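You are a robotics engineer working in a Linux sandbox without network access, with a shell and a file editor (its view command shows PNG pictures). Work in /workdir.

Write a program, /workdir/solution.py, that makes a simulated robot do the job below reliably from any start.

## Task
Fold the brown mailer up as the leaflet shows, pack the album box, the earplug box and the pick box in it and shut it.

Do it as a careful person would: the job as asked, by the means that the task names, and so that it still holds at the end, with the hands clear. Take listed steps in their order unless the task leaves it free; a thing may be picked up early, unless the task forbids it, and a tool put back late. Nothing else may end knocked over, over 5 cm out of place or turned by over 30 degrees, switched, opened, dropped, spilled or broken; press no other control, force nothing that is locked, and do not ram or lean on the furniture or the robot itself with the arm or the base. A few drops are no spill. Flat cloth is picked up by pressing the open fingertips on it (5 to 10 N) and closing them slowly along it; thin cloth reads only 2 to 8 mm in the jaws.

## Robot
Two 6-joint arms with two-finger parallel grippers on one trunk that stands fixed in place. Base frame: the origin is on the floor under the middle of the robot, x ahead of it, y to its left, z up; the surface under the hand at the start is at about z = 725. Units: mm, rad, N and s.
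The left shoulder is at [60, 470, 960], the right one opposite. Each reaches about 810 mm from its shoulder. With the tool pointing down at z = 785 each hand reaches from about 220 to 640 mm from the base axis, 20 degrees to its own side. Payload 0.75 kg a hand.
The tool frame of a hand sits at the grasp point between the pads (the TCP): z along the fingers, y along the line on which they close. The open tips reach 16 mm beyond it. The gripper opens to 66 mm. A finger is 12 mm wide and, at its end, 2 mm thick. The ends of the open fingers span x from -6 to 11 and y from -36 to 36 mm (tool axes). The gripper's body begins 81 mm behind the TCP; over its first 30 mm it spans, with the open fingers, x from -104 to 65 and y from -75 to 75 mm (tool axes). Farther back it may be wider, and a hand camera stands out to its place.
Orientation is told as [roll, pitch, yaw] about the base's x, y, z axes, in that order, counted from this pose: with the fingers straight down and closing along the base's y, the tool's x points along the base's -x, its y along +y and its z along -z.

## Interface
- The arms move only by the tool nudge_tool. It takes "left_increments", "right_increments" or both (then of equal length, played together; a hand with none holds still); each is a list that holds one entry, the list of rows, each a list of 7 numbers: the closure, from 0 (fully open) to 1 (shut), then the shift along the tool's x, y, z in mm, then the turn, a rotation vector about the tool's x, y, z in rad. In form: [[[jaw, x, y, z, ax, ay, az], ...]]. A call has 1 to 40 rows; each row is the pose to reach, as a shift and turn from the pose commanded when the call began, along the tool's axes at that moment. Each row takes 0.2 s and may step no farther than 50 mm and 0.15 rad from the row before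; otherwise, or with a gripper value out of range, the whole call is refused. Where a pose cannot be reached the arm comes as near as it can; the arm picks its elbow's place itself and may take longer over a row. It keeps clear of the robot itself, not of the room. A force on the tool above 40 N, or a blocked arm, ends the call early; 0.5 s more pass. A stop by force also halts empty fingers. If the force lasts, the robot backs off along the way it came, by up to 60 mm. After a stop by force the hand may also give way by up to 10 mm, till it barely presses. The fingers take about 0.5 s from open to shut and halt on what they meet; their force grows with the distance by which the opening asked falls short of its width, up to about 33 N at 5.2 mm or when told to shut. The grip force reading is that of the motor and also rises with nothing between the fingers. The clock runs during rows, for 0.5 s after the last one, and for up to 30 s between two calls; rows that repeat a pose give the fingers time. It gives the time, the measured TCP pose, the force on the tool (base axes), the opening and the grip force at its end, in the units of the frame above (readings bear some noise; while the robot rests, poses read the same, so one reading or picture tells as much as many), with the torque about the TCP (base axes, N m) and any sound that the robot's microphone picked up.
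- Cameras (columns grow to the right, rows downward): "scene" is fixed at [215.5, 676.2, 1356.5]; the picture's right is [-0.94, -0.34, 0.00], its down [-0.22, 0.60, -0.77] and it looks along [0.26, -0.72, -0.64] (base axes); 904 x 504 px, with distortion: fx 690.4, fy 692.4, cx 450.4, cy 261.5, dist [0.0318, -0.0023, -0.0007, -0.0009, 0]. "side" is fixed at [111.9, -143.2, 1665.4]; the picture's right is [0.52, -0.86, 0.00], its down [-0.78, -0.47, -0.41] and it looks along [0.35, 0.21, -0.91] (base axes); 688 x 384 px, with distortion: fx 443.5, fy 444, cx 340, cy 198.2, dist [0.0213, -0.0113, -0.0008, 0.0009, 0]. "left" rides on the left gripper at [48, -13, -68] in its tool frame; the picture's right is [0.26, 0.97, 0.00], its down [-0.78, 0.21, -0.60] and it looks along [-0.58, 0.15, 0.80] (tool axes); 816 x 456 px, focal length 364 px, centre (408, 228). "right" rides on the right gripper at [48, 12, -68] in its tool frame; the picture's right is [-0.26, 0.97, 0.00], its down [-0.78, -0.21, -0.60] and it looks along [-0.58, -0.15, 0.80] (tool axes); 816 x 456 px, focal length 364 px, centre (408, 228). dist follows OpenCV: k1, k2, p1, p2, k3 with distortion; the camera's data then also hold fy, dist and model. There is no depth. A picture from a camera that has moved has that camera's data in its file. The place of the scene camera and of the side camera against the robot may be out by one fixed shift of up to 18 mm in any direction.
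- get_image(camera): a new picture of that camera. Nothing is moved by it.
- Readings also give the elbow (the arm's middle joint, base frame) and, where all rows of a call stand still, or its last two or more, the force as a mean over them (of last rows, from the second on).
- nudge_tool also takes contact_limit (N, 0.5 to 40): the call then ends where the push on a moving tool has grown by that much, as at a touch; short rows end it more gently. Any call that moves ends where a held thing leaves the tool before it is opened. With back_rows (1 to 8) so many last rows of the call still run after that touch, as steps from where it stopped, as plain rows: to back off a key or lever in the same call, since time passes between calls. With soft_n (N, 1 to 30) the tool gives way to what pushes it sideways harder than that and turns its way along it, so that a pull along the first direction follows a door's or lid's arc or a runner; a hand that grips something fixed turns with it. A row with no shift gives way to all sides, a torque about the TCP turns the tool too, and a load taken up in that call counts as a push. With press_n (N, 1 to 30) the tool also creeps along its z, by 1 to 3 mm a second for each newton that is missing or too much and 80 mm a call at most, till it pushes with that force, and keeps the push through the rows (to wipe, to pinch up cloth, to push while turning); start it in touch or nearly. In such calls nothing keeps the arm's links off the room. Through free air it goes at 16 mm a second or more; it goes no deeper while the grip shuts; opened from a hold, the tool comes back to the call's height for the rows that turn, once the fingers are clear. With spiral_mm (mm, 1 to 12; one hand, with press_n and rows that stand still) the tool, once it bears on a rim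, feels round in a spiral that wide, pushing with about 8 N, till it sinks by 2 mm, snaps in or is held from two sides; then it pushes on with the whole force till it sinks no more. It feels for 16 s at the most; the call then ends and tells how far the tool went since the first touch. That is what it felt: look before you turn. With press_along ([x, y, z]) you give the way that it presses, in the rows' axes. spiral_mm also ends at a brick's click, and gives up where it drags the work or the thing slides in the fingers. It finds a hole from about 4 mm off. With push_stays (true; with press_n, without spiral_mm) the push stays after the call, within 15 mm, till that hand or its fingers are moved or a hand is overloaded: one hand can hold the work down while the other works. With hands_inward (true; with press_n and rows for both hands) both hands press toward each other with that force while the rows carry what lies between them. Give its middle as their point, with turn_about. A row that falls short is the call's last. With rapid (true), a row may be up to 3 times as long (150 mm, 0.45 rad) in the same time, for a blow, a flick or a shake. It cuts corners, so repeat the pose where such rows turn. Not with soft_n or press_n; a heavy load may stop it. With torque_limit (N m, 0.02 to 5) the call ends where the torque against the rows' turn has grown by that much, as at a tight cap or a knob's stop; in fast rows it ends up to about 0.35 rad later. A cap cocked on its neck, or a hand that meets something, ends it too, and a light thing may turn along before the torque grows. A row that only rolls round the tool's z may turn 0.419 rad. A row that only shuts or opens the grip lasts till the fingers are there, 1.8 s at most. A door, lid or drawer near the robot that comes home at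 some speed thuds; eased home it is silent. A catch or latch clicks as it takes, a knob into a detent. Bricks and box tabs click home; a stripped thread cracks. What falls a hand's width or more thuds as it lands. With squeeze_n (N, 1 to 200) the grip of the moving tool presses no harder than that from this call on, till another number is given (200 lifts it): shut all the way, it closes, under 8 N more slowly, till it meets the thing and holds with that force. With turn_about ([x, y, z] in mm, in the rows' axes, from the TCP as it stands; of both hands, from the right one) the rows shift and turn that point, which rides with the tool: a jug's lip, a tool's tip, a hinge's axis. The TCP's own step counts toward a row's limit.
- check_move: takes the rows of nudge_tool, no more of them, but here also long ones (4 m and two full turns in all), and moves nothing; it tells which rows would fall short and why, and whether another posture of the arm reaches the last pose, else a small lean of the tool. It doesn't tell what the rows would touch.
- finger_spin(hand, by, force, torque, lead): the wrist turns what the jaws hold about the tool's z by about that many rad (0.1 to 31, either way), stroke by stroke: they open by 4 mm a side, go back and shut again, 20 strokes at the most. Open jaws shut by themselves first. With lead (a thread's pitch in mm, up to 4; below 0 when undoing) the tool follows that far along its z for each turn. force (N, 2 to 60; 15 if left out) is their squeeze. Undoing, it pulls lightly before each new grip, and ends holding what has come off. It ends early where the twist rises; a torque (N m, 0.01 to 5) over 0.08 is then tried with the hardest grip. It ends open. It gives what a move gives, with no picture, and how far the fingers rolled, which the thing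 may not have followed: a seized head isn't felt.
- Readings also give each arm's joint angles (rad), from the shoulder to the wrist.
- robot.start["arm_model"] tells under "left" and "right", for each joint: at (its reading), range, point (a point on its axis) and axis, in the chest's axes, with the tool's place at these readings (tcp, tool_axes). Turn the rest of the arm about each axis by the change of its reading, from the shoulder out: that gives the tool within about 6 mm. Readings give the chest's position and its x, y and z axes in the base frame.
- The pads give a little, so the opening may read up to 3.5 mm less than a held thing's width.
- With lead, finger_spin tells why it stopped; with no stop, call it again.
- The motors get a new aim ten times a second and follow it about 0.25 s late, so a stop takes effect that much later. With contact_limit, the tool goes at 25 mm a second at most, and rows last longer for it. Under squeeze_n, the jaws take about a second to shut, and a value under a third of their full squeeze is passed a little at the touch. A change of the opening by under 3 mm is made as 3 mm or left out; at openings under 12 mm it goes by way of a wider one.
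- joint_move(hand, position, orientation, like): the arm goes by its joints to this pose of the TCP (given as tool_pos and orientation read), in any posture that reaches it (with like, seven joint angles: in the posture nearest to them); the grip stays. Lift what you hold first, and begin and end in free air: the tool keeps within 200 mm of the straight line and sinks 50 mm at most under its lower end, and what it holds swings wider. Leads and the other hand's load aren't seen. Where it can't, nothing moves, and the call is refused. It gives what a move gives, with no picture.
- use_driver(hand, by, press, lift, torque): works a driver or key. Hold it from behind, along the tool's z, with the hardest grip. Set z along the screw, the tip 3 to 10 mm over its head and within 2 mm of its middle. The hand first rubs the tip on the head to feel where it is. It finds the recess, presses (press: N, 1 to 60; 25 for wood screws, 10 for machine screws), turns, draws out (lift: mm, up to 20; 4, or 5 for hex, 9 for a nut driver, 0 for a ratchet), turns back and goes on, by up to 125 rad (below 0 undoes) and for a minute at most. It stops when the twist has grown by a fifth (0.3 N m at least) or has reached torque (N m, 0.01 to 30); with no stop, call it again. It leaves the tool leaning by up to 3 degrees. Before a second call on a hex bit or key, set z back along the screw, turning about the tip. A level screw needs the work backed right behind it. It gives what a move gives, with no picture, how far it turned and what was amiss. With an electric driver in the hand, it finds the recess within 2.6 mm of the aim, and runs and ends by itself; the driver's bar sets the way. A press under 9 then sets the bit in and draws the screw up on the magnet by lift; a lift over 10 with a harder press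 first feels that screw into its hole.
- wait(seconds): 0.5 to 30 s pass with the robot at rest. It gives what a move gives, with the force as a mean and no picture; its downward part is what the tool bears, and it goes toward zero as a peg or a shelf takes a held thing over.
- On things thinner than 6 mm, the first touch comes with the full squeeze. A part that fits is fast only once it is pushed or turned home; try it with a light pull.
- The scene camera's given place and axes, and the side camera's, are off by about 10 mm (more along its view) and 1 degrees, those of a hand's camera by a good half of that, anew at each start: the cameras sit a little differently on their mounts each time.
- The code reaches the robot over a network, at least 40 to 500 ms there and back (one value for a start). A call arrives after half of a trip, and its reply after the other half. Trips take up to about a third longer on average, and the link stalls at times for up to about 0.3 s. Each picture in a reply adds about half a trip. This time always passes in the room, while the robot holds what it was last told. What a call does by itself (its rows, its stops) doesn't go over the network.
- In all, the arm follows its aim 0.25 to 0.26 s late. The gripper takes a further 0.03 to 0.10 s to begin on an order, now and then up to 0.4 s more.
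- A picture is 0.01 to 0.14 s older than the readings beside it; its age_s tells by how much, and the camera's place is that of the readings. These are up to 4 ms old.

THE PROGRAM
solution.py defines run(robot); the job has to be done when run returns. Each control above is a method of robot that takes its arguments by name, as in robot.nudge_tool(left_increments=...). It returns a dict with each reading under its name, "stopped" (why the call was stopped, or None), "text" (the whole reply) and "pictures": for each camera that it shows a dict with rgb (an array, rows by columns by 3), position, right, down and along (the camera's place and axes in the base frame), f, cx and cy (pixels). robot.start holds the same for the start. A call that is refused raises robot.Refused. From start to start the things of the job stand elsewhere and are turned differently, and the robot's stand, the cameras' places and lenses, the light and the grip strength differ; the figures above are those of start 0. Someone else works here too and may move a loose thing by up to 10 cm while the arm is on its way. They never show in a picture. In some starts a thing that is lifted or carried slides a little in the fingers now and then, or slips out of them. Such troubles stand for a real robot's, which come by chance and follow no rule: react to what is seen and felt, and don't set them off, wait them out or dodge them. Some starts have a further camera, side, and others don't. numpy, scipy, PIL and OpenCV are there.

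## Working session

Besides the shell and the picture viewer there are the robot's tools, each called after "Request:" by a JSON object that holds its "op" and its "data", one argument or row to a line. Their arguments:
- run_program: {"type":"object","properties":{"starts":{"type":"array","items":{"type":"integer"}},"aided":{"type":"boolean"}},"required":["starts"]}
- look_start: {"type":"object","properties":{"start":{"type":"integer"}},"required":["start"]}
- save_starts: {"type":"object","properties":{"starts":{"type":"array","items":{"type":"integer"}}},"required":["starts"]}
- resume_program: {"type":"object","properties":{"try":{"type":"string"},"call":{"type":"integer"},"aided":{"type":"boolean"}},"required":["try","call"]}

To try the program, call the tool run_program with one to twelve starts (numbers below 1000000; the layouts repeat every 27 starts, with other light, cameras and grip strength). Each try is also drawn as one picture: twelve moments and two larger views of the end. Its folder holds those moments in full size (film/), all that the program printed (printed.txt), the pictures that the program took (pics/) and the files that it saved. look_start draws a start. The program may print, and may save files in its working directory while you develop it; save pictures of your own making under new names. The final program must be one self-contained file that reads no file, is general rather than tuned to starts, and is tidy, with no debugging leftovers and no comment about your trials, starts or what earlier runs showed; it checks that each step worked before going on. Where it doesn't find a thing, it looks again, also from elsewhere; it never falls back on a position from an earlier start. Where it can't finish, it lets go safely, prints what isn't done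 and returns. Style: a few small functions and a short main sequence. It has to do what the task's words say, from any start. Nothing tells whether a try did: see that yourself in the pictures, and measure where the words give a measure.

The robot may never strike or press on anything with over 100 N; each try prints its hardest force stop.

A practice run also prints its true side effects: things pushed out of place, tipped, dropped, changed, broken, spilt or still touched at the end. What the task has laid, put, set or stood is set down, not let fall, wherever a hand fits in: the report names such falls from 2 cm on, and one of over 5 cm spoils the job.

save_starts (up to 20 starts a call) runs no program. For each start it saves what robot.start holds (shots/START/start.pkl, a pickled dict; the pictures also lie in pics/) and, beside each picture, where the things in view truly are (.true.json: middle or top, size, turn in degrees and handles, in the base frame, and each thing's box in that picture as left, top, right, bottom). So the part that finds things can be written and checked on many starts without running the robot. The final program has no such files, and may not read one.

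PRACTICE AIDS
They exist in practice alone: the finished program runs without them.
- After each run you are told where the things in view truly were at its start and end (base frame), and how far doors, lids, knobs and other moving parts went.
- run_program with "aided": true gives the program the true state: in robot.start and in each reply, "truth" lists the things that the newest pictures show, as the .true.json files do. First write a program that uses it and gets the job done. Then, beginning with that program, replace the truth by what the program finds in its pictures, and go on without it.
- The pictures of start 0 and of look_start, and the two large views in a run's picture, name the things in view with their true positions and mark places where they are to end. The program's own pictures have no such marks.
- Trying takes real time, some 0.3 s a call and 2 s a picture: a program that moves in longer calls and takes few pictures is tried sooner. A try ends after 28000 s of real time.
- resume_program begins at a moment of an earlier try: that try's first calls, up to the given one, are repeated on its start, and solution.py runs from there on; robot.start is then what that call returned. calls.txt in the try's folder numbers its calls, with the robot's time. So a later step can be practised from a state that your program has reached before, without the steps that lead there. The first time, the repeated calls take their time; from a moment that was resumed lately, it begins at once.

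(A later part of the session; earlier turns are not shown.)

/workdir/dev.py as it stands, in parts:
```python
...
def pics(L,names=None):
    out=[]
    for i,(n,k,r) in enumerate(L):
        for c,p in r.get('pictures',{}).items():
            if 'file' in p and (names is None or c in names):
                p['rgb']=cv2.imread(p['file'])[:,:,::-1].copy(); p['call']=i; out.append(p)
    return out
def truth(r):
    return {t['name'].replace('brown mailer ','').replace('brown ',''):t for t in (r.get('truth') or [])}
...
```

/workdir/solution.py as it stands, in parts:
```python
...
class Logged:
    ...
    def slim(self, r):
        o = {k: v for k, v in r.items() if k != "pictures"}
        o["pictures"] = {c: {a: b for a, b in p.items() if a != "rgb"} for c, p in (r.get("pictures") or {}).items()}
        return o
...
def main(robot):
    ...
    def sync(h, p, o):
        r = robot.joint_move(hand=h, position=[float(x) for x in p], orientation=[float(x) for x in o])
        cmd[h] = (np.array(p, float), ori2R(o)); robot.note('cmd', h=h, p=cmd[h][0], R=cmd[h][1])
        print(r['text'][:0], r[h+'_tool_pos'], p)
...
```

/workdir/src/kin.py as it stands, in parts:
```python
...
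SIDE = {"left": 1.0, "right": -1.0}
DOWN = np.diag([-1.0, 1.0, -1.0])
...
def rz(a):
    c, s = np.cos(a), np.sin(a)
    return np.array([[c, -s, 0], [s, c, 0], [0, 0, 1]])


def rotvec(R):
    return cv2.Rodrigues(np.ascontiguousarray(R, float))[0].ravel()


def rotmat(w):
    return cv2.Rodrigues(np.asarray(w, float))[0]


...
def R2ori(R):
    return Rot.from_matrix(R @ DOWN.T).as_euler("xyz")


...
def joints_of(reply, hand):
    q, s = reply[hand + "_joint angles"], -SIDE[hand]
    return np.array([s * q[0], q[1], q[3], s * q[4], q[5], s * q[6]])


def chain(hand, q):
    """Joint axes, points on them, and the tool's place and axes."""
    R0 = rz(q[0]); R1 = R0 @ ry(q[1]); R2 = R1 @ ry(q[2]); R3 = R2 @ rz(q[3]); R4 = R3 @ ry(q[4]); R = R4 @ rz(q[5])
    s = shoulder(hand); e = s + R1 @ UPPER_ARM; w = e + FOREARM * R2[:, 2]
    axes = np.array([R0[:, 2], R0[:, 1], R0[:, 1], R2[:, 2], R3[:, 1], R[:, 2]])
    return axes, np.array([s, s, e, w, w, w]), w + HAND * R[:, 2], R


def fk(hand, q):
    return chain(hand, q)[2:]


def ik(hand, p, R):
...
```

View /workdir/pics/a.png

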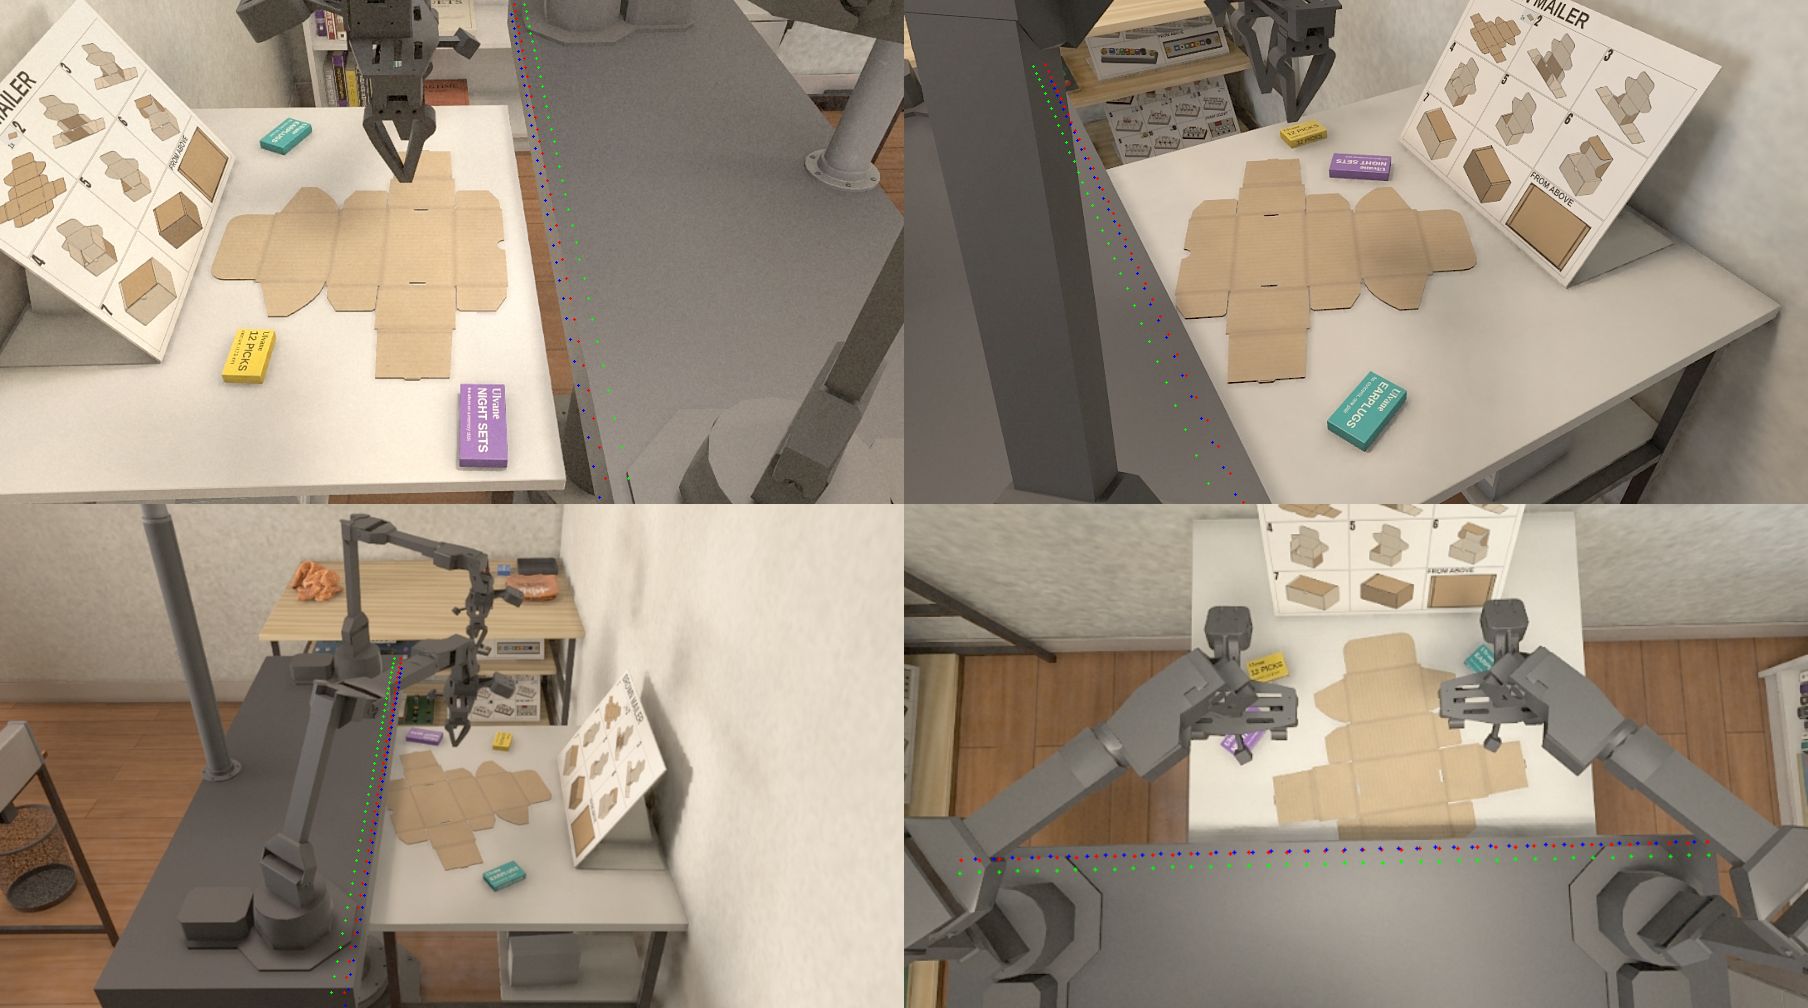

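```bash
cd /workdir; cat >> src/kin.py <<'E'


def gravity_torque(hand, q):
    """Rough torque (N m) that the arm's own weight puts on each joint."""
    axes, at, _, R = chain(hand, q)
    links = [((at[1] + at[2]) / 2, 0.8, 2), ((at[2] + at[3]) / 2, 1.2, 4), (at[3] + R @ [-15, 0, 95], 0.85, 6)]
    torque = np.zeros(6)
    for centre, mass, n in links:
        arm = (centre - at[:n]) / 1000
        torque[:n] += 9.81 * mass * (axes[:n, 1] * arm[:, 0] - axes[:n, 0] * arm[:, 1])
    return torque


def true_pose(hand, q, errors):
    """The TCP's real pose at the joint readings q, given the joints' offsets and the links' sag."""
    return fk(hand, q + joint_error(hand, q, errors))


def joint_error(hand, q, errors):
    e = errors[:6].copy()
    e[1:3] += errors[6:8] * gravity_torque(hand, q)[1:3]
    return e
E
cat > src/motion.py <<'E'


TIP = 16.0
SAG = np.array([0, 2.25, 2.6, 15, 20, 0]) / 1000
FRICTION = np.array([4.5, 6.0, 10.5, 5.0, 5.0, 7.0]) / 1000
FRICTION_PER_LOAD = np.array([0, 0.85, 0, 0, 0, 0]) / 1000


class Failed(Exception):
    pass


class Arm:
    """One arm. Poses are those of the point between the fingertips, where it really is."""

    def __init__(self, hand, reply):
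        self.hand, self.side = hand, SIDE[hand]
        self.errors = np.zeros(14)
        self.lag = np.zeros((2, 6))
        self.read(reply)
        self.sent = fk(hand, self.q)
        self.goal = (*self.pose(), self.width)

    def read(self, reply):
        h = self.hand
        self.q = joints_of(reply, h)
        self.width = reply[h + "_gripper_width"]
        self.force = np.array(reply[h + "_contact_force"])

    def pose(self):
        p, R = true_pose(self.hand, self.q, self.errors)
        return p + TIP * R[:, 2], R

    def joints_for(self, p, R):
        q = ik(self.hand, p - TIP * R[:, 2], R)
        return q - joint_error(self.hand, q, self.errors)

    def aim(self, q, way):
        """The joint command that brings the soft joints to q when they get there moving that way."""
        load = gravity_torque(self.hand, q)
        learnt = self.lag.mean(0) + way * (self.lag[1] - self.lag[0]) / 2
        return q - SAG * load + way * (FRICTION + FRICTION_PER_LOAD * abs(load)) + learnt

    def rows(self, poses):
        """Joint commands, with the jaw's opening, that follow these poses."""
        at, way, out = self.q.copy(), np.zeros(6), []
        for p, R, width in poses:
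            q = self.joints_for(p, R)
            moves = abs(q - at) > 0.0012
            way = np.where(moves, np.sign(q - at), way)
            at = np.where(moves, q, at)
            out.append((self.aim(q, way), width))
        self.way = way
        return out

    def learn(self):
        miss = self.joints_for(*self.goal[:2]) - self.q
        for j in np.flatnonzero(self.way):
            self.lag[int(self.way[j] > 0), j] += 0.3 * np.clip(miss[j], -0.006, 0.006)


def blend(a, b, t):
    return a[0] + t * (b[0] - a[0]), a[1] @ rotmat(t * rotvec(a[1].T @ b[1])), a[2] + t * (b[2] - a[2])


def timed(paths, speed):
    """Cuts paths with equally many waypoints into rows, played together, easing in and out."""
    spans = np.max([[max(np.linalg.norm(b[0] - a[0]), 270 * np.linalg.norm(rotvec(a[1].T @ b[1])), abs(b[2] - a[2]) / 2, 0.01)
                     for a, b in zip(path, path[1:])] for path in paths], axis=0)
    marks = np.r_[0, np.cumsum(spans)]
    step, done, stops = speed / 5, 0.0, []
    while done < marks[-1]:
        left = marks[-1] - done
        done += min(step, max(0.6 * left, 2.0), max(1.5 * done, 0.5 * step))
        stops.append(min(done, marks[-1]))
    at = np.interp(stops, marks, np.arange(len(marks)))
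    index = np.minimum(at.astype(int), len(spans) - 1)
    return [[blend(path[i], path[i + 1], a - i) for a, i in zip(at, index)] for path in paths]


class Body:
    """Both arms."""

    def __init__(self, robot):
        self.robot = robot
        self.left, self.right = self.arms = [Arm(hand, robot.start) for hand in SIDE]

    def take(self, reply):
        for arm in self.arms:
            arm.read(reply)
        self.reply = reply
        return reply

    def send(self, commands, **options):
        for first in range(0, len(next(iter(commands.values()))), 40):
            rows = {}
            for arm, command in commands.items():
                p0, R0 = arm.sent
                rows[arm.hand + "_increments"] = [[]]
                for q, width in command[first:first + 40]:
                    arm.sent = p, R = fk(arm.hand, q)
                    row = [np.clip(1 - width / 66, 0, 1), *(R0.T @ (p - p0)), *rotvec(R0.T @ R)]
                    rows[arm.hand + "_increments"][0].append([round(float(x), 5) for x in row])
            reply = self.take(self.robot.nudge_tool(**rows, **options))
            if reply["stopped"] or "out of reach" in reply["text"]:
                raise Failed("a move ended early: " + str(reply["stopped"] or [t for t in reply["text"].split("\n") if "out of reach" in t]))

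    def move(self, paths, speed=100, free=False, hold=0, rest=True, **options):
        """Moves each arm of paths through its waypoints (place, axes, opening)."""
        poses = timed([[arm.goal, *path] for arm, path in paths.items()], speed)
        commands = {}
        for arm, path in zip(paths, poses):
            commands[arm] = arm.rows(path + path[-1:] * (1 + hold))
            arm.goal = path[-1]
            if rest:
                commands[arm].append((arm.aim(arm.joints_for(*arm.goal[:2]), arm.way * 0.5), arm.goal[2]))
        self.send(commands, **options)
        if free:
            for arm in paths:
                arm.learn()

    def jump(self, arm, p, R):
        """Goes to a pose by the joints; from then on the commanded pose is known exactly."""
        arm.sent = fk(arm.hand, arm.aim(arm.joints_for(p, R), 0))
        arm.goal = (np.array(p, float), R, arm.goal[2])
        self.take(self.robot.joint_move(hand=arm.hand, position=arm.sent[0].tolist(), orientation=R2ori(arm.sent[1]).tolist()))
E
cat > src/vision.py <<'E'


from scipy.optimize import least_squares

TABLE_Z, CARD = 725.0, 2.8
OUTLINE = np.array([(-119.5, 10), (-119.5, 80), (-117.5, 80), (-116.4, 99.5), (-102, 124.7), (-56, 124.7), (-52, 120.7), (-52, 87),
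                    (-50.5, 87), (-50.5, 154.2), (-46.5, 154.2), (-43.4, 229.9), (-10, 229.9), (-8, 232.7), (8, 232.7), (10, 229.9), (43.4, 229.9),
                    (46.5, 154.2), (50.5, 154.2), (50.5, 87), (52, 87), (52, 120.7), (56, 124.7), (102, 124.7), (116.4, 99.5), (117.5, 80),
                    (119.5, 80), (122, 71.6), (124.3, 82.8), (127.5, 92.9), (133, 103), (140.9, 113.6), (150.6, 123.8), (162.7, 133.8), (186, 133.8),
                    (207.4, 73.6), (213.7, 73.8), (214.8, 67.4), (257, 67.4), (265.3, 65.8), (272.6, 61.1), (277.5, 53.9), (279.2, 45.3), (279.2, 0)])
OUTLINE = np.vstack([OUTLINE, OUTLINE[-2::-1] * [1, -1]])
HAND_CAMERA = {h: (np.array([47.6, -12.7 * s, -67.5]), np.array([[0.256 * s, 0.967, 0], [-0.776, 0.2055 * s, -0.5965], [-0.5765, 0.1527 * s, 0.8027]]))
               for h, s in SIDE.items()}


class View:
    """A picture with its camera's place c and axes R (rows: right, down, along)."""

    def __init__(self, picture, arm=None):
        self.rgb, self.arm = picture["rgb"], arm
        self.smooth = cv2.GaussianBlur(self.rgb.astype(np.float32), (0, 0), 0.8) + 1
        self.focal = np.array([picture["f"], picture.get("fy", picture["f"])])
        self.centre = np.array([picture["cx"], picture["cy"]])
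        self.dist = np.array(picture.get("dist", np.zeros(5)))
        self.c, self.R = np.array(picture["position"], float), np.array([picture[k] for k in ("right", "down", "along")])
        if arm:
            self.q = arm.q.copy()
            self.place(arm.errors)

    def place(self, errors):
        p, R = true_pose(self.arm.hand, self.q, errors)
        at, axes = HAND_CAMERA[self.arm.hand]
        self.c, self.R = p + R @ (at + errors[8:11]), axes @ rotmat(errors[11:14]) @ R.T

    def project(self, points):
        local = (points - self.c) @ self.R.T
        depth = np.maximum(local[..., 2], 5.0)
        x, y = local[..., 0] / depth, local[..., 1] / depth
        if self.dist.any():
            k1, k2, p1, p2, k3 = self.dist
            r2 = np.minimum(x * x + y * y, 2.0)
            g = 1 + r2 * (k1 + r2 * (k2 + r2 * k3))
            x, y = x * g + 2 * p1 * x * y + p2 * (r2 + 2 * x * x), y * g + p1 * (r2 + 2 * y * y) + 2 * p2 * x * y
        return np.stack([x, y], -1) * self.focal + self.centre

    def sees(self, pixels, margin=3):
        return np.all((pixels > margin) & (pixels < np.array(self.rgb.shape[1::-1]) - margin), axis=-1)

    def sample(self, pixels, image=None):
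        return cv2.remap(self.smooth if image is None else image, pixels.astype(np.float32), None, cv2.INTER_LINEAR)


def placed(pose, points):
    """Points of a thing's own frame in the base frame; pose is x, y, z and the turn about z."""
    return np.asarray(points, float) @ rz(pose[3]).T + pose[:3]


def rim_samples(polygon, step):
    points, outward = [], []
    for a, b in zip(polygon, polygon[1:]):
        length = np.linalg.norm(b - a)
        if length > 7:
            for t in np.linspace(2.5 / length, 1 - 2.5 / length, int(length / step) + 1):
                points.append([*(a + t * (b - a)), 0])
                outward.append([(a - b)[1] / length, (b - a)[0] / length, 0])
    return np.array(points), np.array(outward)


RIM, RIM_OUT = rim_samples(OUTLINE, 5)


def blank_edges(view, pose, radius):
    """Finds the flat blank's rim within radius pixels of where it is expected: points, their normals and places in the picture."""
    out = RIM_OUT @ rz(pose[3]).T
    faces_camera = ((view.c - placed(pose, RIM)) * out).sum(1) > 0
    own = RIM + np.outer(~faces_camera, [0, 0, CARD])
    points = placed(pose, own)
    at = view.project(points)
    along = view.project(points + np.cross(out, [0, 0, 1])) - at
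    normal = along[:, ::-1] * [-1, 1] / (np.linalg.norm(along, axis=1)[:, None] + 1e-9)
    normal *= np.sign(((view.project(points + out) - at) * normal).sum(1))[:, None]
    steps = np.arange(-radius - 7, radius + 7.01, 0.5)
    colour = view.sample(at[:, None] + steps[:, None] * normal[:, None]) + 1
    rise = colour[:, 16:-12, 2] - colour[:, 12:-16, 2]
    inner, outer = colour[:, :-28], colour[:, 24:-4]
    brown_to_pale = (np.log(inner[..., 0] / inner[..., 2] * outer[..., 2] / outer[..., 0]) > 0.2) & (inner[..., 0] > 0.4 * outer[..., 0]) & (outer[..., 2] > inner[..., 2])
    score = rise * brown_to_pale * np.exp(-0.5 * (steps[14:-14] / radius) ** 2)
    i, j = np.arange(len(at)), np.clip(score.argmax(1), 1, rise.shape[1] - 2)
    fine = np.clip(0.5 * (rise[i, j - 1] - rise[i, j + 1]) / np.minimum(rise[i, j - 1] - 2 * rise[i, j] + rise[i, j + 1], -1e-3), -1, 1)
    found = at + normal * (steps[14:-14][j] + 0.5 * fine)[:, None]
    good = (score[i, j] > 8) & view.sees(at) & view.sees(found) & ((points - view.c) @ view.R[2] > 20)
    return own[good], normal[good], found[good]


def edge_misses(view, pose, edges):
    own, normal, found = edges
    return ((view.project(placed(pose, own)) - found) * normal).sum(1)


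def match_blank(view, pose, radii):
    """Lets the camera's pose float till the blank's rim fits the picture, and returns the rim as found."""
    for radius in radii:
        edges, c, R = blank_edges(view, pose, radius), view.c, view.R

        def misses(x):
            view.c, view.R = c + x[3:], R @ rotmat(x[:3] / 300)
            return np.r_[edge_misses(view, pose, edges), x * 0.02]
        miss = misses(least_squares(misses, np.zeros(6), loss="cauchy", f_scale=max(radius / 6, 0.5), max_nfev=20).x)
    return tuple(e[abs(miss[:-6]) < 1.2] for e in edges)


ERROR_SPREAD = np.array([0.02, 0.015, 0.015, 0.04, 0.04, 0.04, 0.001, 0.002, 4, 4, 8, 0.008, 0.008, 0.008])


def calibrate(arms, views, pose):
    """Fits the arms' errors and the blank's pose to the rims found in the views."""
    def unpack(x):
        return np.array([pose[0] + x[0], pose[1] + x[1], TABLE_Z + x[2], pose[3] + x[3] / 200]), dict(zip(arms, x[4:].reshape(2, -1) * ERROR_SPREAD))

    def misses(x):
        where, errors = unpack(x)
        out = [x[4:], x[:4] / [20, 20, 0.5, 20]]
        for view in views:
            view.place(errors[view.arm])
            out.append(0.5 * edge_misses(view, where, view.edges))
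        return np.concatenate(out)
    x = np.r_[np.zeros(4), *[arm.errors / ERROR_SPREAD for arm in arms]]
    for loss in ("linear", "soft_l1"):
        x = least_squares(misses, x, loss=loss, f_scale=2, max_nfev=8).x
    where, errors = unpack(x)
    for arm in arms:
        q = arm.joints_for(*arm.goal[:2])
        arm.errors = errors[arm]
        p, R = true_pose(arm.hand, q, arm.errors)
        arm.goal = (p + TIP * R[:, 2], R, arm.goal[2])
    return where, 2 * np.sqrt(np.mean(misses(x)[len(x):] ** 2))


def look(body, camera):
    arm = {a.hand: a for a in body.arms}.get(camera)
    return View(body.robot.get_image(camera=camera)["pictures"][camera], arm)
E
cat > src/devlog.py <<'E'


import pickle, base64


class Logged:
    """Development only: keeps every call and its reply."""
    def __init__(self, robot):
        self.r = robot; self.start = robot.start; self.Refused = robot.Refused
        self.log = [("start", {}, self.slim(robot.start))]
        self.truth = {}
        self.see(robot.start)
    def see(self, r):
        for t in r.get("truth") or []:
            self.truth[t["name"].replace("brown mailer ", "").replace("brown ", "")] = dict(t, call=len(self.log) - 1)
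    def slim(self, r):
        o = {k: v for k, v in r.items() if k != "pictures"}
        o["pictures"] = {c: {a: b for a, b in p.items() if a != "rgb"} for c, p in (r.get("pictures") or {}).items()}
        return o
    def __getattr__(self, name):
        def call(**k):
            try:
                r = getattr(self.r, name)(**k)
            except Exception as e:
                self.log.append((name, k, {"refused": str(e)})); raise
            self.log.append((name, k, self.slim(r))); self.see(r)
            return r
        return call
    def note(self, tag, **k):
        self.log[-1][2].setdefault("notes", []).append((tag, k))
    def save(self):
        pickle.dump(self.log, open("log.pkl", "wb"))


def short(n):
    return "".join(w[0] for w in n.split()).upper() if n != "lid" else "LID"


def angles(robot):
    now = len(robot.log) - 1
    m = robot.truth.get("mailer")
    if not m: return ""
    return f"M{[int(x) for x in m['centre']]} {m['yaw']:.0f} t{m['tilt']:.0f} " + " ".join(
        f"{short(n)}={t['now']:.0f}" for n, t in sorted(robot.truth.items()) if "now" in t and t["call"] == now and abs(t["now"]) > 0.4)


def true_mailer(robot):
    m = robot.truth["mailer"]
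    return np.array([m["centre"][0], m["centre"][1], TABLE_Z, np.radians(m["yaw"] + 90)])


def checkpoint(body, name, **extra):
    state = {a.hand: {k: v for k, v in vars(a).items()} for a in body.arms}
    body.robot.note("checkpoint", name=name, blob=base64.b64encode(pickle.dumps((state, extra))).decode())
    print("CHECKPOINT", name, len(body.robot.log) - 1)


def restore(body, blob):
    state, extra = pickle.loads(base64.b64decode(blob))
    for a in body.arms: vars(a).update(state[a.hand])
    return extra


def report(body, tag, pose=None):
    o = f"{len(body.robot.log) - 1:3d} {tag}:"
    for a in body.arms:
        p = a.pose()[0]; e = p - a.goal[0]
        if pose is not None: p = rz(pose[3]).T @ (p - pose[:3]); e = rz(pose[3]).T @ e
        o += f" {a.hand[0]}({p[0]:.0f},{p[1]:.0f},{p[2]:.1f}) e({e[0]:.1f},{e[1]:.1f},{e[2]:.1f}) w{a.width:.0f}"
    body.robot.note("report", tag_=tag, **{a.hand: a.pose() for a in body.arms})
    print(o, "|", angles(body.robot))


def run(robot):
    robot = Logged(robot)
    np.set_printoptions(precision=2, suppress=True, linewidth=200)
    try:
        main(robot)
    except Failed as e:
        print("FAILED", e)
    except Exception:
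        import traceback; print(traceback.format_exc()[-1500:])
    finally:
        robot.save()
E
cat > build.py <<'E'
import sys,pickle,glob,re
# build.py exp.py [run checkpoint]
parts=['kin','motion','vision']+[p for p in ['model','common'] if glob.glob(f'/workdir/src/{p}.py')]+['devlog']
src=''.join(open(f'/workdir/src/{p}.py').read() for p in parts)+open('/workdir/src/'+sys.argv[1]).read()
blob=None
if len(sys.argv)>2:
    d=glob.glob(f'/workdir/runs/{sys.argv[2]}*')[0];L=pickle.load(open(d+'/log.pkl','rb'))
    calls=[l.split() for l in open(d+'/calls.txt')]
    for i,(n,k,r) in enumerate(L):
        for tag,c in r.get('notes',[]):
            if tag=='checkpoint' and c['name']==sys.argv[3]: blob=c['blob'];at=i
    last=int(calls[-1][0]);print('try',d.split('/')[-1],'call',last-(len(L)-1-at),'(log',at,'of',len(L)-1,', calls',last,')')
src+=f'\n\nBLOB = {blob!r}\nSTAGE = {(sys.argv[3] if blob else None)!r}\n'
open('/workdir/solution.py','w').write(src);compile(src,'solution.py','exec')
E
cat > src/common.py <<'E'


def tool(yaw=0.0, lean=0.0, toward=0.0):
    """Tool axes: turned by yaw about the vertical, then leant by lean so that the body moves toward that compass direction (degrees)."""
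    yaw, lean, toward = np.radians([yaw, lean, toward])
    return rotmat(lean * np.array([-np.sin(toward), np.cos(toward), 0])) @ rz(yaw) @ DOWN


def at(pose, point, axes, width):
    return placed(pose, point), rz(pose[3]) @ axes, float(width)


SURVEY = [((-10, 125, 120), (-90, 0, 0)), ((-20, 130, 130), (-80, 25, 110)), ((-30, 110, 130), (-10, 0, 0)), ((0, 100, 130), (0, 25, 80)),
          ((50, 110, 130), (-120, 15, 20)), ((30, 160, 150), (-90, 12, -90))]


def survey(body, pose):
    views = []
    for arm in body.arms:
        s = arm.side
        park = arm.goal
        for k, ((u, v, z), (yaw, lean, toward)) in enumerate(SURVEY):
            body.move({arm: [at(pose, (u, v * s, z), tool(yaw * s, lean, toward * s), 66)]}, 150, free=True)
            view = look(body, arm.hand)
            view.edges = match_blank(view, pose, (40, 30, 20, 10, 5, 3, 3) if k == 0 else (20, 10, 5, 3, 3))
            views.append(view)
            pose, miss = calibrate(body.arms, views, pose)
            report(body, f"survey {len(view.edges[0])} {miss:.2f}", pose)
        body.move({arm: [park]}, 180)
    return pose
E
cat > src/exp2.py <<'E'


def main(robot):
    body = Body(robot); L, R = body.arms
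    pose = true_mailer(robot)
    for a in body.arms: body.jump(a, np.array([330, 260 * a.side, 920.]), tool(-60 * a.side))
    pose = survey(body, pose)
    print(pose[:3], np.degrees(pose[3]))
    for a in body.arms: print(np.degrees(a.errors[:8]), a.errors[8:11], np.degrees(a.errors[11:]), a.lag * 1000)
    checkpoint(body, "cal", pose=pose)
    # shape of the right gripper
    body.move({L: [(np.array([340, 170, 850.]), tool(-90, 15, 90), 66.)]}, 150)
    for yaw, w in [(0, 66), (90, 66), (90, 0), (45, 0), (0, 0), (135, 0)]:
        body.move({R: [(np.array([350, -20, 760.]), tool(yaw), float(w))]}, 150, hold=2)
        look(body, "left"); look(body, "right") if yaw == 90 else 0; report(body, "shape")
E
python3 build.py exp2.py
```

```text
(no output)
```

Request:
{"op": "run_program", "data": {
  "starts": [21],
  "aided": true
}}

```text
start 21: the program ran to its end; ended at 95 s after 43 calls; force stops 0; side effects: none; picture: runs/005_start21/film.png
truly, at the start (base frame, mm): brown mailer middle [347.0, 9.0, 726.0], turned -91.0 degrees; album box middle [275.0, 307.0, 733.0], turned 87.0 degrees; brown mailer inside top [351.0, 9.0, 728.0], turned -91.0 degrees; earplug box middle [574.0, -264.0, 733.0], turned 62.0 degrees; pick box middle [545.0, 206.0, 733.0], turned 86.0 degrees; brown mailer right outer wall middle [345.0, -110.0, 726.0], turned to -0.0 degrees (shut 90.0, open 0.0); brown mailer right wall top middle [344.0, -149.0, 726.0], turned to -0.0 degrees (shut 90.0, open 0.0); brown mailer right front ear middle [262.0, -90.0, 726.0], turned to -0.0 degrees (shut 90.0, open 0.0); brown mailer right back ear middle [428.0, -94.0, 726.0], turned to 0.0 degrees (shut 90.0, open 0.0); brown mailer right inner wall middle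 [343.0, -187.0, 726.0], turned to -0.0 degrees (shut 90.0, open 0.0); brown mailer front wall middle [263.0, 11.0, 726.0], turned to 0.0 degrees (shut 90.0, open 0.0); brown mailer back wall middle [432.0, 7.0, 726.0], turned to -0.0 degrees (shut 90.0, open 0.0); brown mailer right lid wing middle [511.0, -93.0, 726.0], turned to 0.0 degrees (shut 90.0, open 0.0); brown mailer left inner wall middle [352.0, 205.0, 726.0], turned to -0.0 degrees (shut 90.0, open 0.0); brown mailer lid middle [515.0, 5.0, 726.0], turned to -0.0 degrees (shut 90.0, open 0.0); brown mailer left wall top middle [351.0, 167.0, 726.0], turned to -0.0 degrees (shut 90.0, open 0.0)
truly, at the end (base frame, mm): brown mailer middle [347.0, 9.0, 726.0], turned -91.0 degrees; album box middle [275.0, 307.0, 733.0], turned 87.0 degrees; brown mailer inside top [351.0, 9.0, 728.0], turned -91.0 degrees; earplug box middle [574.0, -264.0, 733.0], turned 62.0 degrees; pick box middle [545.0, 206.0, 733.0], turned 86.0 degrees; brown mailer back wall middle [432.0, 7.0, 726.0], turned to -0.0 degrees (shut 90.0, open 0.0); brown mailer front wall middle [263.0, 11.0, 726.0], turned to 0.0 degrees (shut 90.0, open 0.0); brown mailer right outer wall middle [345.0, -110.0, 726.0], turned to -0.0 degrees (shut 90.0, open 0.0); brown mailer right back ear middle [428.0, -94.0, 726.0], turned to 0.0 degrees (shut 90.0, open 0.0); brown mailer right front ear middle [262.0, -90.0, 726.0], turned to -0.0 degrees (shut 90.0, open 0.0); brown mailer right wall top middle [344.0, -149.0, 726.0], turned to -0.0 degrees (shut 90.0, open 0.0); brown mailer left wall top middle [351.0, 167.0, 726.0], turned to -0.0 degrees (shut 90.0, open 0.0); brown mailer left inner wall middle [352.0, 205.0, 726.0], turned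 to -0.0 degrees (shut 90.0, open 0.0); brown mailer left outer wall middle [350.0, 128.0, 726.0], turned to -0.0 degrees (shut 90.0, open 0.0); brown mailer left back ear middle [433.0, 109.0, 726.0], turned to 0.0 degrees (shut 90.0, open 0.0); brown mailer left front ear middle [267.0, 112.0, 726.0], turned to -0.0 degrees (shut 90.0, open 0.0)
truly, parts that move: brown mailer right outer wall turns from 90 (shut) to 0 (open) degrees: -0 at the start, -0 to -0 on the way, -0 at the end; brown mailer right wall top turns from 90 (shut) to 0 (open) degrees: -0 at the start, -0 to -0 on the way, -0 at the end; brown mailer right front ear turns from 90 (shut) to 0 (open) degrees: -0 at the start, -0 to -0 on the way, -0 at the end; brown mailer right back ear turns from 90 (shut) to 0 (open) degrees: 0 at the start, 0 to 0 on the way, 0 at the end; brown mailer right inner wall turns from 90 (shut) to 0 (open) degrees: -0 at the start, -0 to -0 on the way, -0 at the end; brown mailer front wall turns from 90 (shut) to 0 (open) degrees: 0 at the start, 0 to 0 on the way, 0 at the end; brown mailer back wall turns from 90 (shut) to 0 (open) degrees: -0 at the start, -0 to -0 on the way, -0 at the end; brown mailer right lid wing turns from 90 (shut) to 0 (open) degrees: 0 at the start, 0 to 0 on the way, 0 at the end
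  4 survey 251 0.25: l(-9,121,116.6) e(1.4,-1.3,0.0) w66 r(-10,-270,194.3) e(0.9,2.6,-0.7) w66 | M[347, 9, 726] -91 t0 
  6 survey 232 0.22: l(-22,127,132.1) e(0.3,-0.5,-0.3) w66 r(-25,-274,193.7) e(0.5,2.1,-1.2) w66 | M[347, 9, 726] -91 t0 
  8 survey 173 0.28: l(-30,111,131.2) e(-1.2,-1.0,0.6) w66 r(-27,-273,194.3) e(0.6,2.2,-0.6) w66 | M[347, 9, 726] -91 t0 
 10 survey 187 0.43: l(-0,101,129.4) e(-0.7,0.6,-1.1) w66 r(-23,-273,193.8) e(0.2,1.9,-0.8) w66 | M[347, 9, 726] -91 t0 
 12 survey 154 0.59: l(50,111,127.7) e(0.4,1.0,0.3) w66 r(-24,-273,193.8) e(0.2,1.9,-0.8) w66 | M[347, 9, 726] -91 t0 
 14 survey 196 0.61: l(30,161,150.7) e(-0.7,0.8,0.4) w66 r(-27,-272,194.3) e(0.2,1.0,-0.6) w66 | M[347, 9, 726] -91 t0 
 17 survey 242 0.56: l(-29,246,195.2) e(0.7,-0.6,0.3) w66 r(4,-124,124.4) e(1.3,2.3,0.7) w66 | M[347, 9, 726] -91 t0 
 19 survey 216 0.53: l(-30,247,194.6) e(0.1,-0.4,-0.2) w66 r(-19,-127,126.8) e(0.6,1.0,0.1) w66 | M[347, 9, 726] -91 t0 
 21 survey 167 0.51: l(-29,247,195.3) e(0.6,0.1,0.5) w66 r(-26,-110,128.6) e(0.4,-0.6,0.3) w66 | M[347, 9, 726] -91 t0 
 23 survey 187 0.51: l(-29,247,195.0) e(0.5,0.2,0.2) w66 r(1,-99,130.7) e(0.7,0.5,-0.2) w66 | M[347, 9, 726] -91 t0 
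 25 survey 152 0.54: l(-29,247,195.7) e(0.6,0.1,0.9) w66 r(50,-111,132.5) e(0.3,-0.9,2.1) w66 | M[347, 9, 726] -91 t0 
 27 survey 190 0.54: l(-29,247,195.7) e(0.6,0.1,1.0) w66 r(30,-160,149.8) e(0.3,-0.0,0.1) w66 | M[347, 9, 726] -91 t0 
[347.6    5.43 725.11] -1.599207833442183
[-1.44  0.69 -0.21  2.84 -0.47 -2.34 -0.04 -0.14] [-0.41 -1.2  10.94] [0.16 0.38 0.07] [[ 0.43  0.4   1.92  3.07  1.49 -0.56]
 [-0.82 -0.82 -1.76 -1.24 -2.58 -2.14]]
[ 0.    0.29  0.05 -1.45  0.89 -0.06 -0.03 -0.01] [  2.6    2.   -10.41] [-0.14 -0.26  0.02] [[-0.07  0.37  3.36  1.38  3.6   0.95]
 [-0.13 -0.54 -1.58 -0.93 -2.2   0.89]]
CHECKPOINT cal 28
 31 shape: l(342,169,850.4) e(1.9,-1.2,0.4) w66 r(352,-20,760.0) e(2.2,-0.1,0.0) w66 | M[347, 9, 726] -91 t0 
 34 shape: l(342,169,850.4) e(1.9,-1.2,0.4) w66 r(347,-21,760.0) e(-2.5,-1.3,0.0) w66 | M[347, 9, 726] -91 t0 
 37 shape: l(341,168,850.4) e(0.9,-1.5,0.4) w66 r(353,-18,760.3) e(2.5,1.8,0.3) w0 | M[347, 9, 726] -91 t0 
 39 shape: l(341,168,851.0) e(1.3,-2.3,1.0) w66 r(348,-20,759.5) e(-1.5,-0.5,-0.5) w0 | M[347, 9, 726] -91 t0 
 41 shape: l(341,168,851.0) e(1.3,-2.3,1.0) w66 r(351,-18,760.0) e(1.2,1.7,0.0) w0 | M[347, 9, 726] -91 t0 
 43 shape: l(341,168,851.0) e(1.3,-2.3,1.0) w66 r(350,-21,759.5) e(-0.2,-1.1,-0.5) w0 | M[347, 9, 726] -91 t0
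```

```bash
cd /workdir; python3 - <<'E'
from dev import *
L=load('005');P=[p for p in pics(L) if p['call']>28]
ims=[(255*(p['rgb'][:,:,::-1]/255.)**0.55).astype(np.uint8) for p in P]
ims=[cv2.resize(i,None,fx=0.75,fy=0.75,interpolation=cv2.INTER_AREA) for i in ims]+[None]
ims[-1]=ims[0]*0
cv2.imwrite('pics/a.png',np.vstack([np.hstack(ims[i:i+3]) for i in (0,3,6)]))
E
```

```text
(no output)
```

View /workdir/pics/a.png

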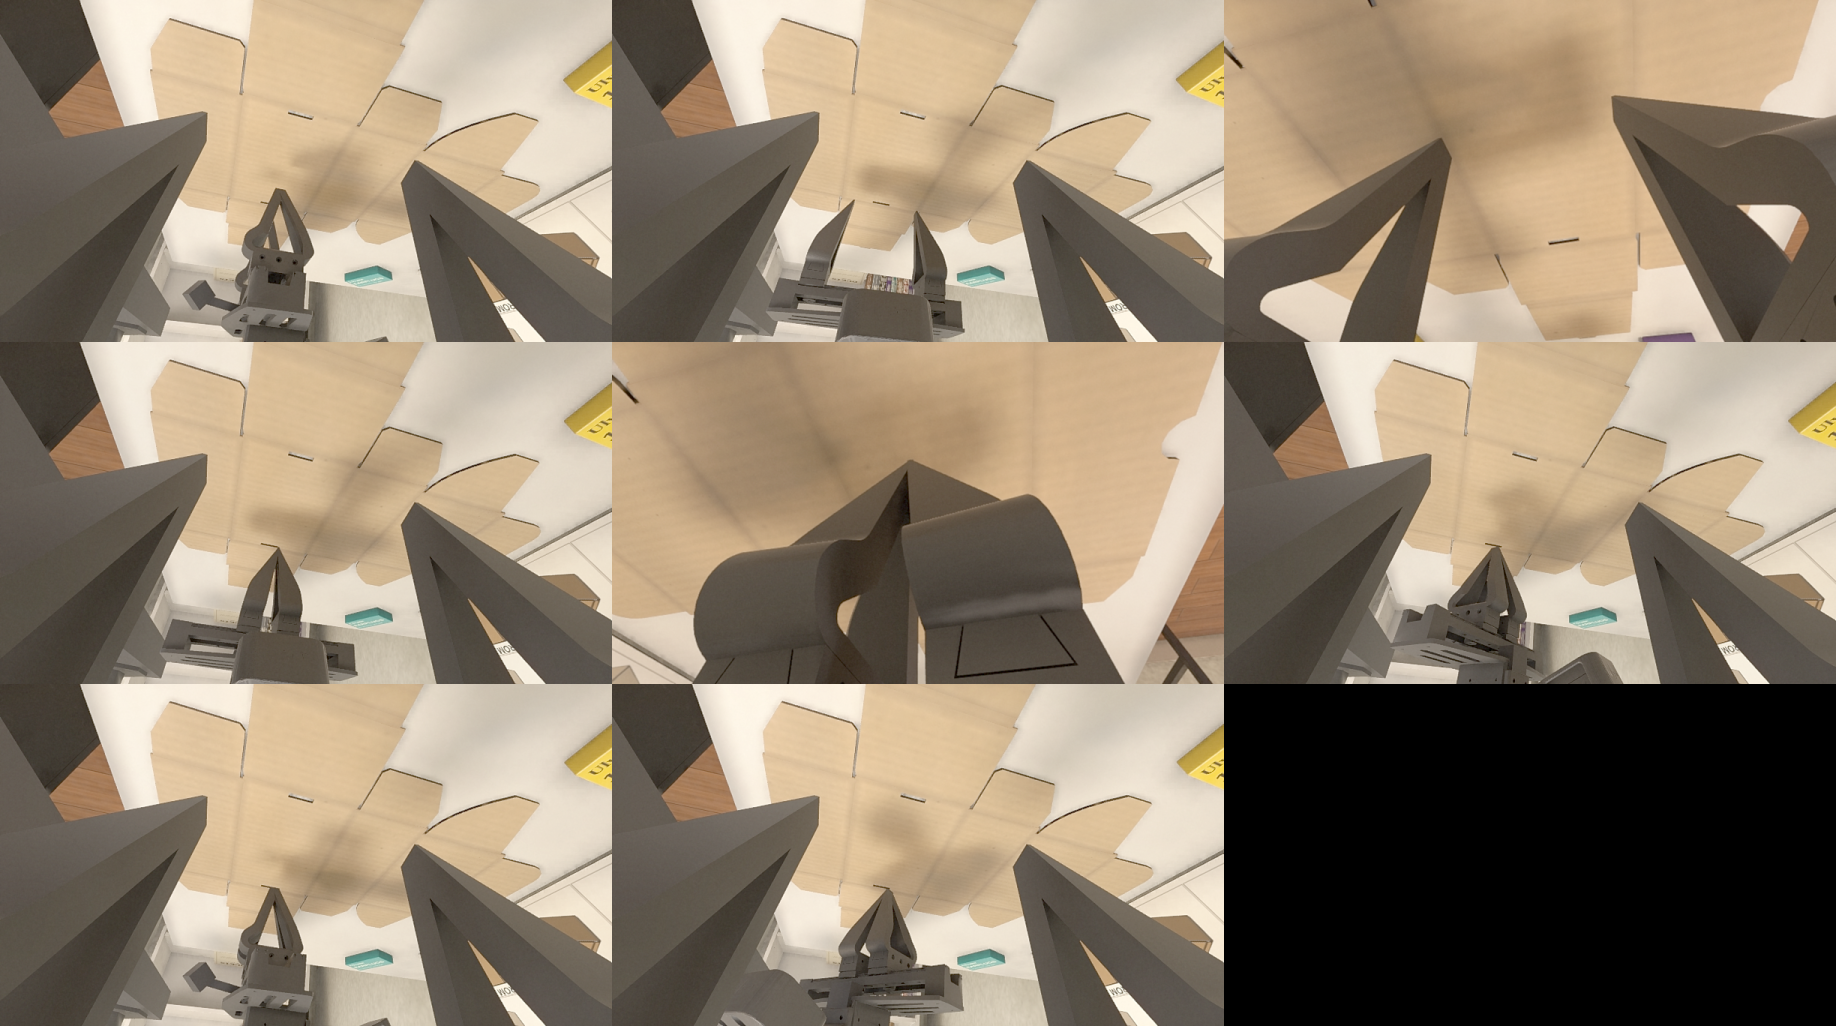

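```bash
cd /workdir; cat >> dev.py <<'E'
def lib(*extra):
    ns={}
    parts=['kin','motion','vision']+[p for p in ['model','common'] if glob.glob(f'/workdir/src/{p}.py')]+['devlog']+list(extra)
    exec(compile(''.join(open(f'/workdir/src/{p}.py').read() for p in parts),'lib','exec'),ns); return ns
def ckpt(L,name=None):
    import base64
    for n,k,r in L:
        for tag,c in r.get('notes',[]):
            if tag=='checkpoint' and (name is None or c['name']==name): return pickle.loads(base64.b64decode(c['blob']))
def arms_of(ns,L,state):
    A={h:ns['Arm'](h,L[0][2]) for h in SIDE}
    for h in A: vars(A[h]).update(state[h])
    return A
def view_of(ns,A,p):
    for a in A.values(): a.read(p['reading'])
    return ns['View'](p,A.get(p['name']))
E
python3 - <<'E'
from dev import *
ns=lib();L=load('005');P=[p for p in pics(L,['left']) if p['call']>28]
st,ex=ckpt(L);A=arms_of(ns,L,st);ims=[]
for k,axis,off in [(0,0,40),(1,1,0),(2,1,0),(4,0,8)]:
    v=view_of(ns,A,P[k]);p,R=A['right'].pose();s=4
    U,Z=np.meshgrid(np.arange(-110,110,1/s),np.arange(-130,10,1/s))
    toward=np.sign((v.c-p)@R[:,1-axis])
    X=p+U[...,None]*R[:,axis]+Z[...,None]*R[:,2]+off*toward*R[:,1-axis]
    im=(255*(v.sample(v.project(X),v.rgb)[:,:,::-1]/255.)**0.55).astype(np.uint8).copy()
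    for u in range(-100,110,20): cv2.line(im,((u+110)*s,0),((u+110)*s,560),(0,200,0),1);cv2.putText(im,str(u),((u+110)*s,550),0,0.45,(0,0,255))
    for z in range(-120,10,20): cv2.line(im,(0,(z+130)*s),(880,(z+130)*s),(0,200,0),1);cv2.putText(im,str(z),(0,(z+130)*s),0,0.45,(0,0,255))
    ims.append(im);print(R.T@(v.c-p))
cv2.imwrite('pics/a.png',np.vstack([np.hstack(ims[:2]),np.hstack(ims[2:])]))
E
```

```text
[  24.96  253.13 -148.38]
[-254.01   21.   -148.93]
[-252.04   24.97 -146.36]
[  24.24  251.27 -147.28]
```

View /workdir/pics/a.png

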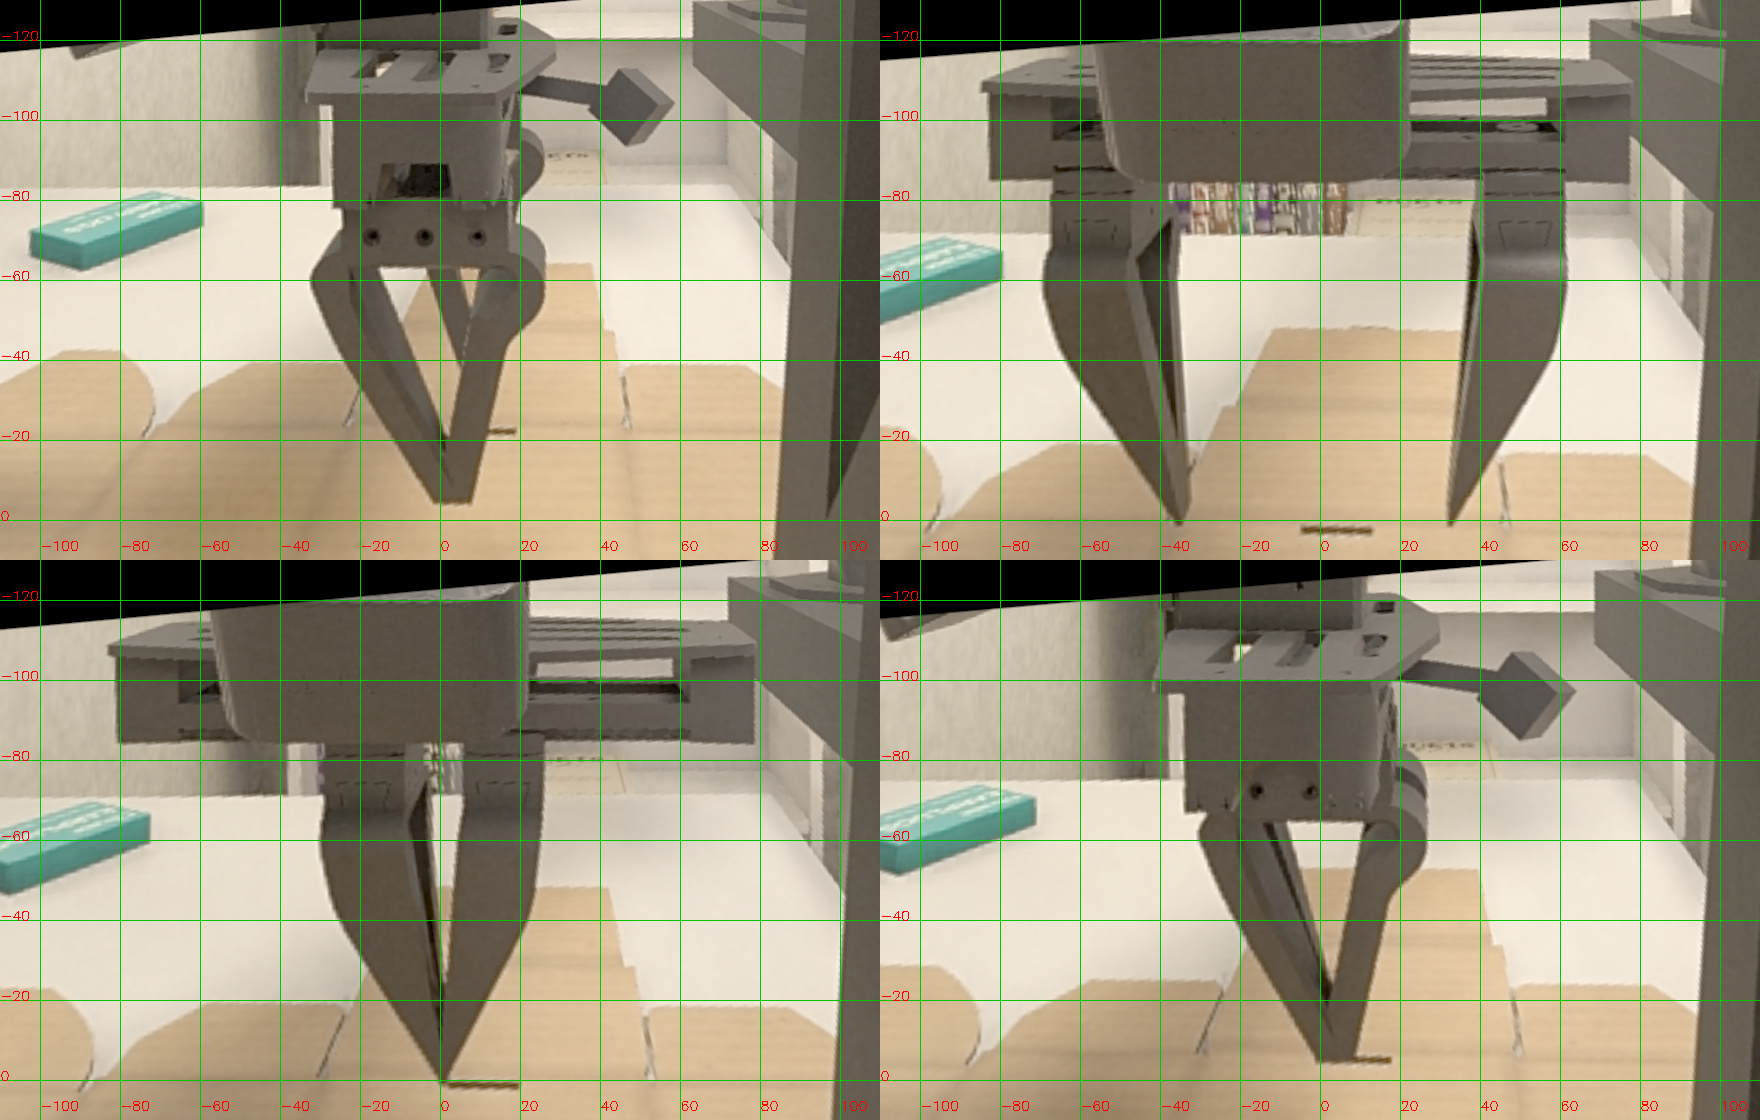

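```bash
cd /workdir; python3 - <<'E'
s=open('src/common.py').read()
s=s.replace('''def at(pose, point, axes, width):
    return placed(pose, point), rz(pose[3]) @ axes, float(width)
''','''def at(pose, point, axes, width, finger=0):
    """The waypoint that puts one fingertip (finger +1 or -1 along the tool's y; 0: the middle) on a point of the mailer's frame."""
    R = rz(pose[3]) @ axes
    return placed(pose, point) - R @ [4, finger * width / 2, 0], R, float(width)
''')
open('src/common.py','w').write(s)
s=open('src/devlog.py').read()
s=s.replace('''        p = a.pose()[0]; e = p - a.goal[0]
''','''        p, Rr = a.pose(); e = p - a.goal[0]
        if abs(Rr[2, 1]) > 0.05: p = p + Rr @ [4, -np.sign(Rr[2, 1]) * a.width / 2, 0]
''')
open('src/devlog.py','w').write(s)
E
cat > src/exp3.py <<'E'


def arc(hinge, r, a):
    a = np.radians(a)
    return hinge + r * np.cos(a), 1.4 + r * np.sin(a)


def main(robot):
    body = Body(robot); L, R = body.arms
    pose = restore(body, BLOB)["pose"]
    hold = tool(0, 30, -90); T = tool(0, 50, 90)
    body.move({R: [at(pose, (0, -50, 60), hold, 0), at(pose, (0, -50, 8), hold, 0)], L: [at(pose, (0, 240, 80), T, 40, 1), at(pose, (0, 240, 6), T, 40, 1)]}, 150, free=True); report(body, "above", pose)
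    for z in (3, 1, -1, -3):
        body.move({R: [at(pose, (0, -50, z), hold, 0)], L: [at(pose, (0, 238, max(z, -1)), T, 40, 1)]}, 20); report(body, f"down {z}", pose)
    look(body, "scene")
    for v in (232, 228, 224, 215):
        body.move({L: [at(pose, (0, v, -1), T, 40, 1)]}, 20); report(body, f"in {v}", pose)
    look(body, "scene"); look(body, "left")
    cur = 0
    def go(a):
        nonlocal cur
        body.move({L: [at(pose, (0, *arc(83, 130, x)), T, 40, 1) for x in np.linspace(cur, a, 8)[1:]]}, 100); cur = a; report(body, f"arc {a}", pose)
    for a in (10, 30, 2, 60, 10):
        go(a)
    body.robot.wait(seconds=5); report(body, "wait", pose)
    for a in (90, 20):
        go(a)
    look(body, "scene")
    body.robot.wait(seconds=10); report(body, "wait", pose)
    go(110); look(body, "scene"); go(40)
    body.robot.wait(seconds=10); report(body, "wait", pose)
    look(body, "scene")
E
python3 build.py exp3.py 005 cal
```

```text
try 005_start21 call 28 (log 28 of 43 , calls 43 )
```

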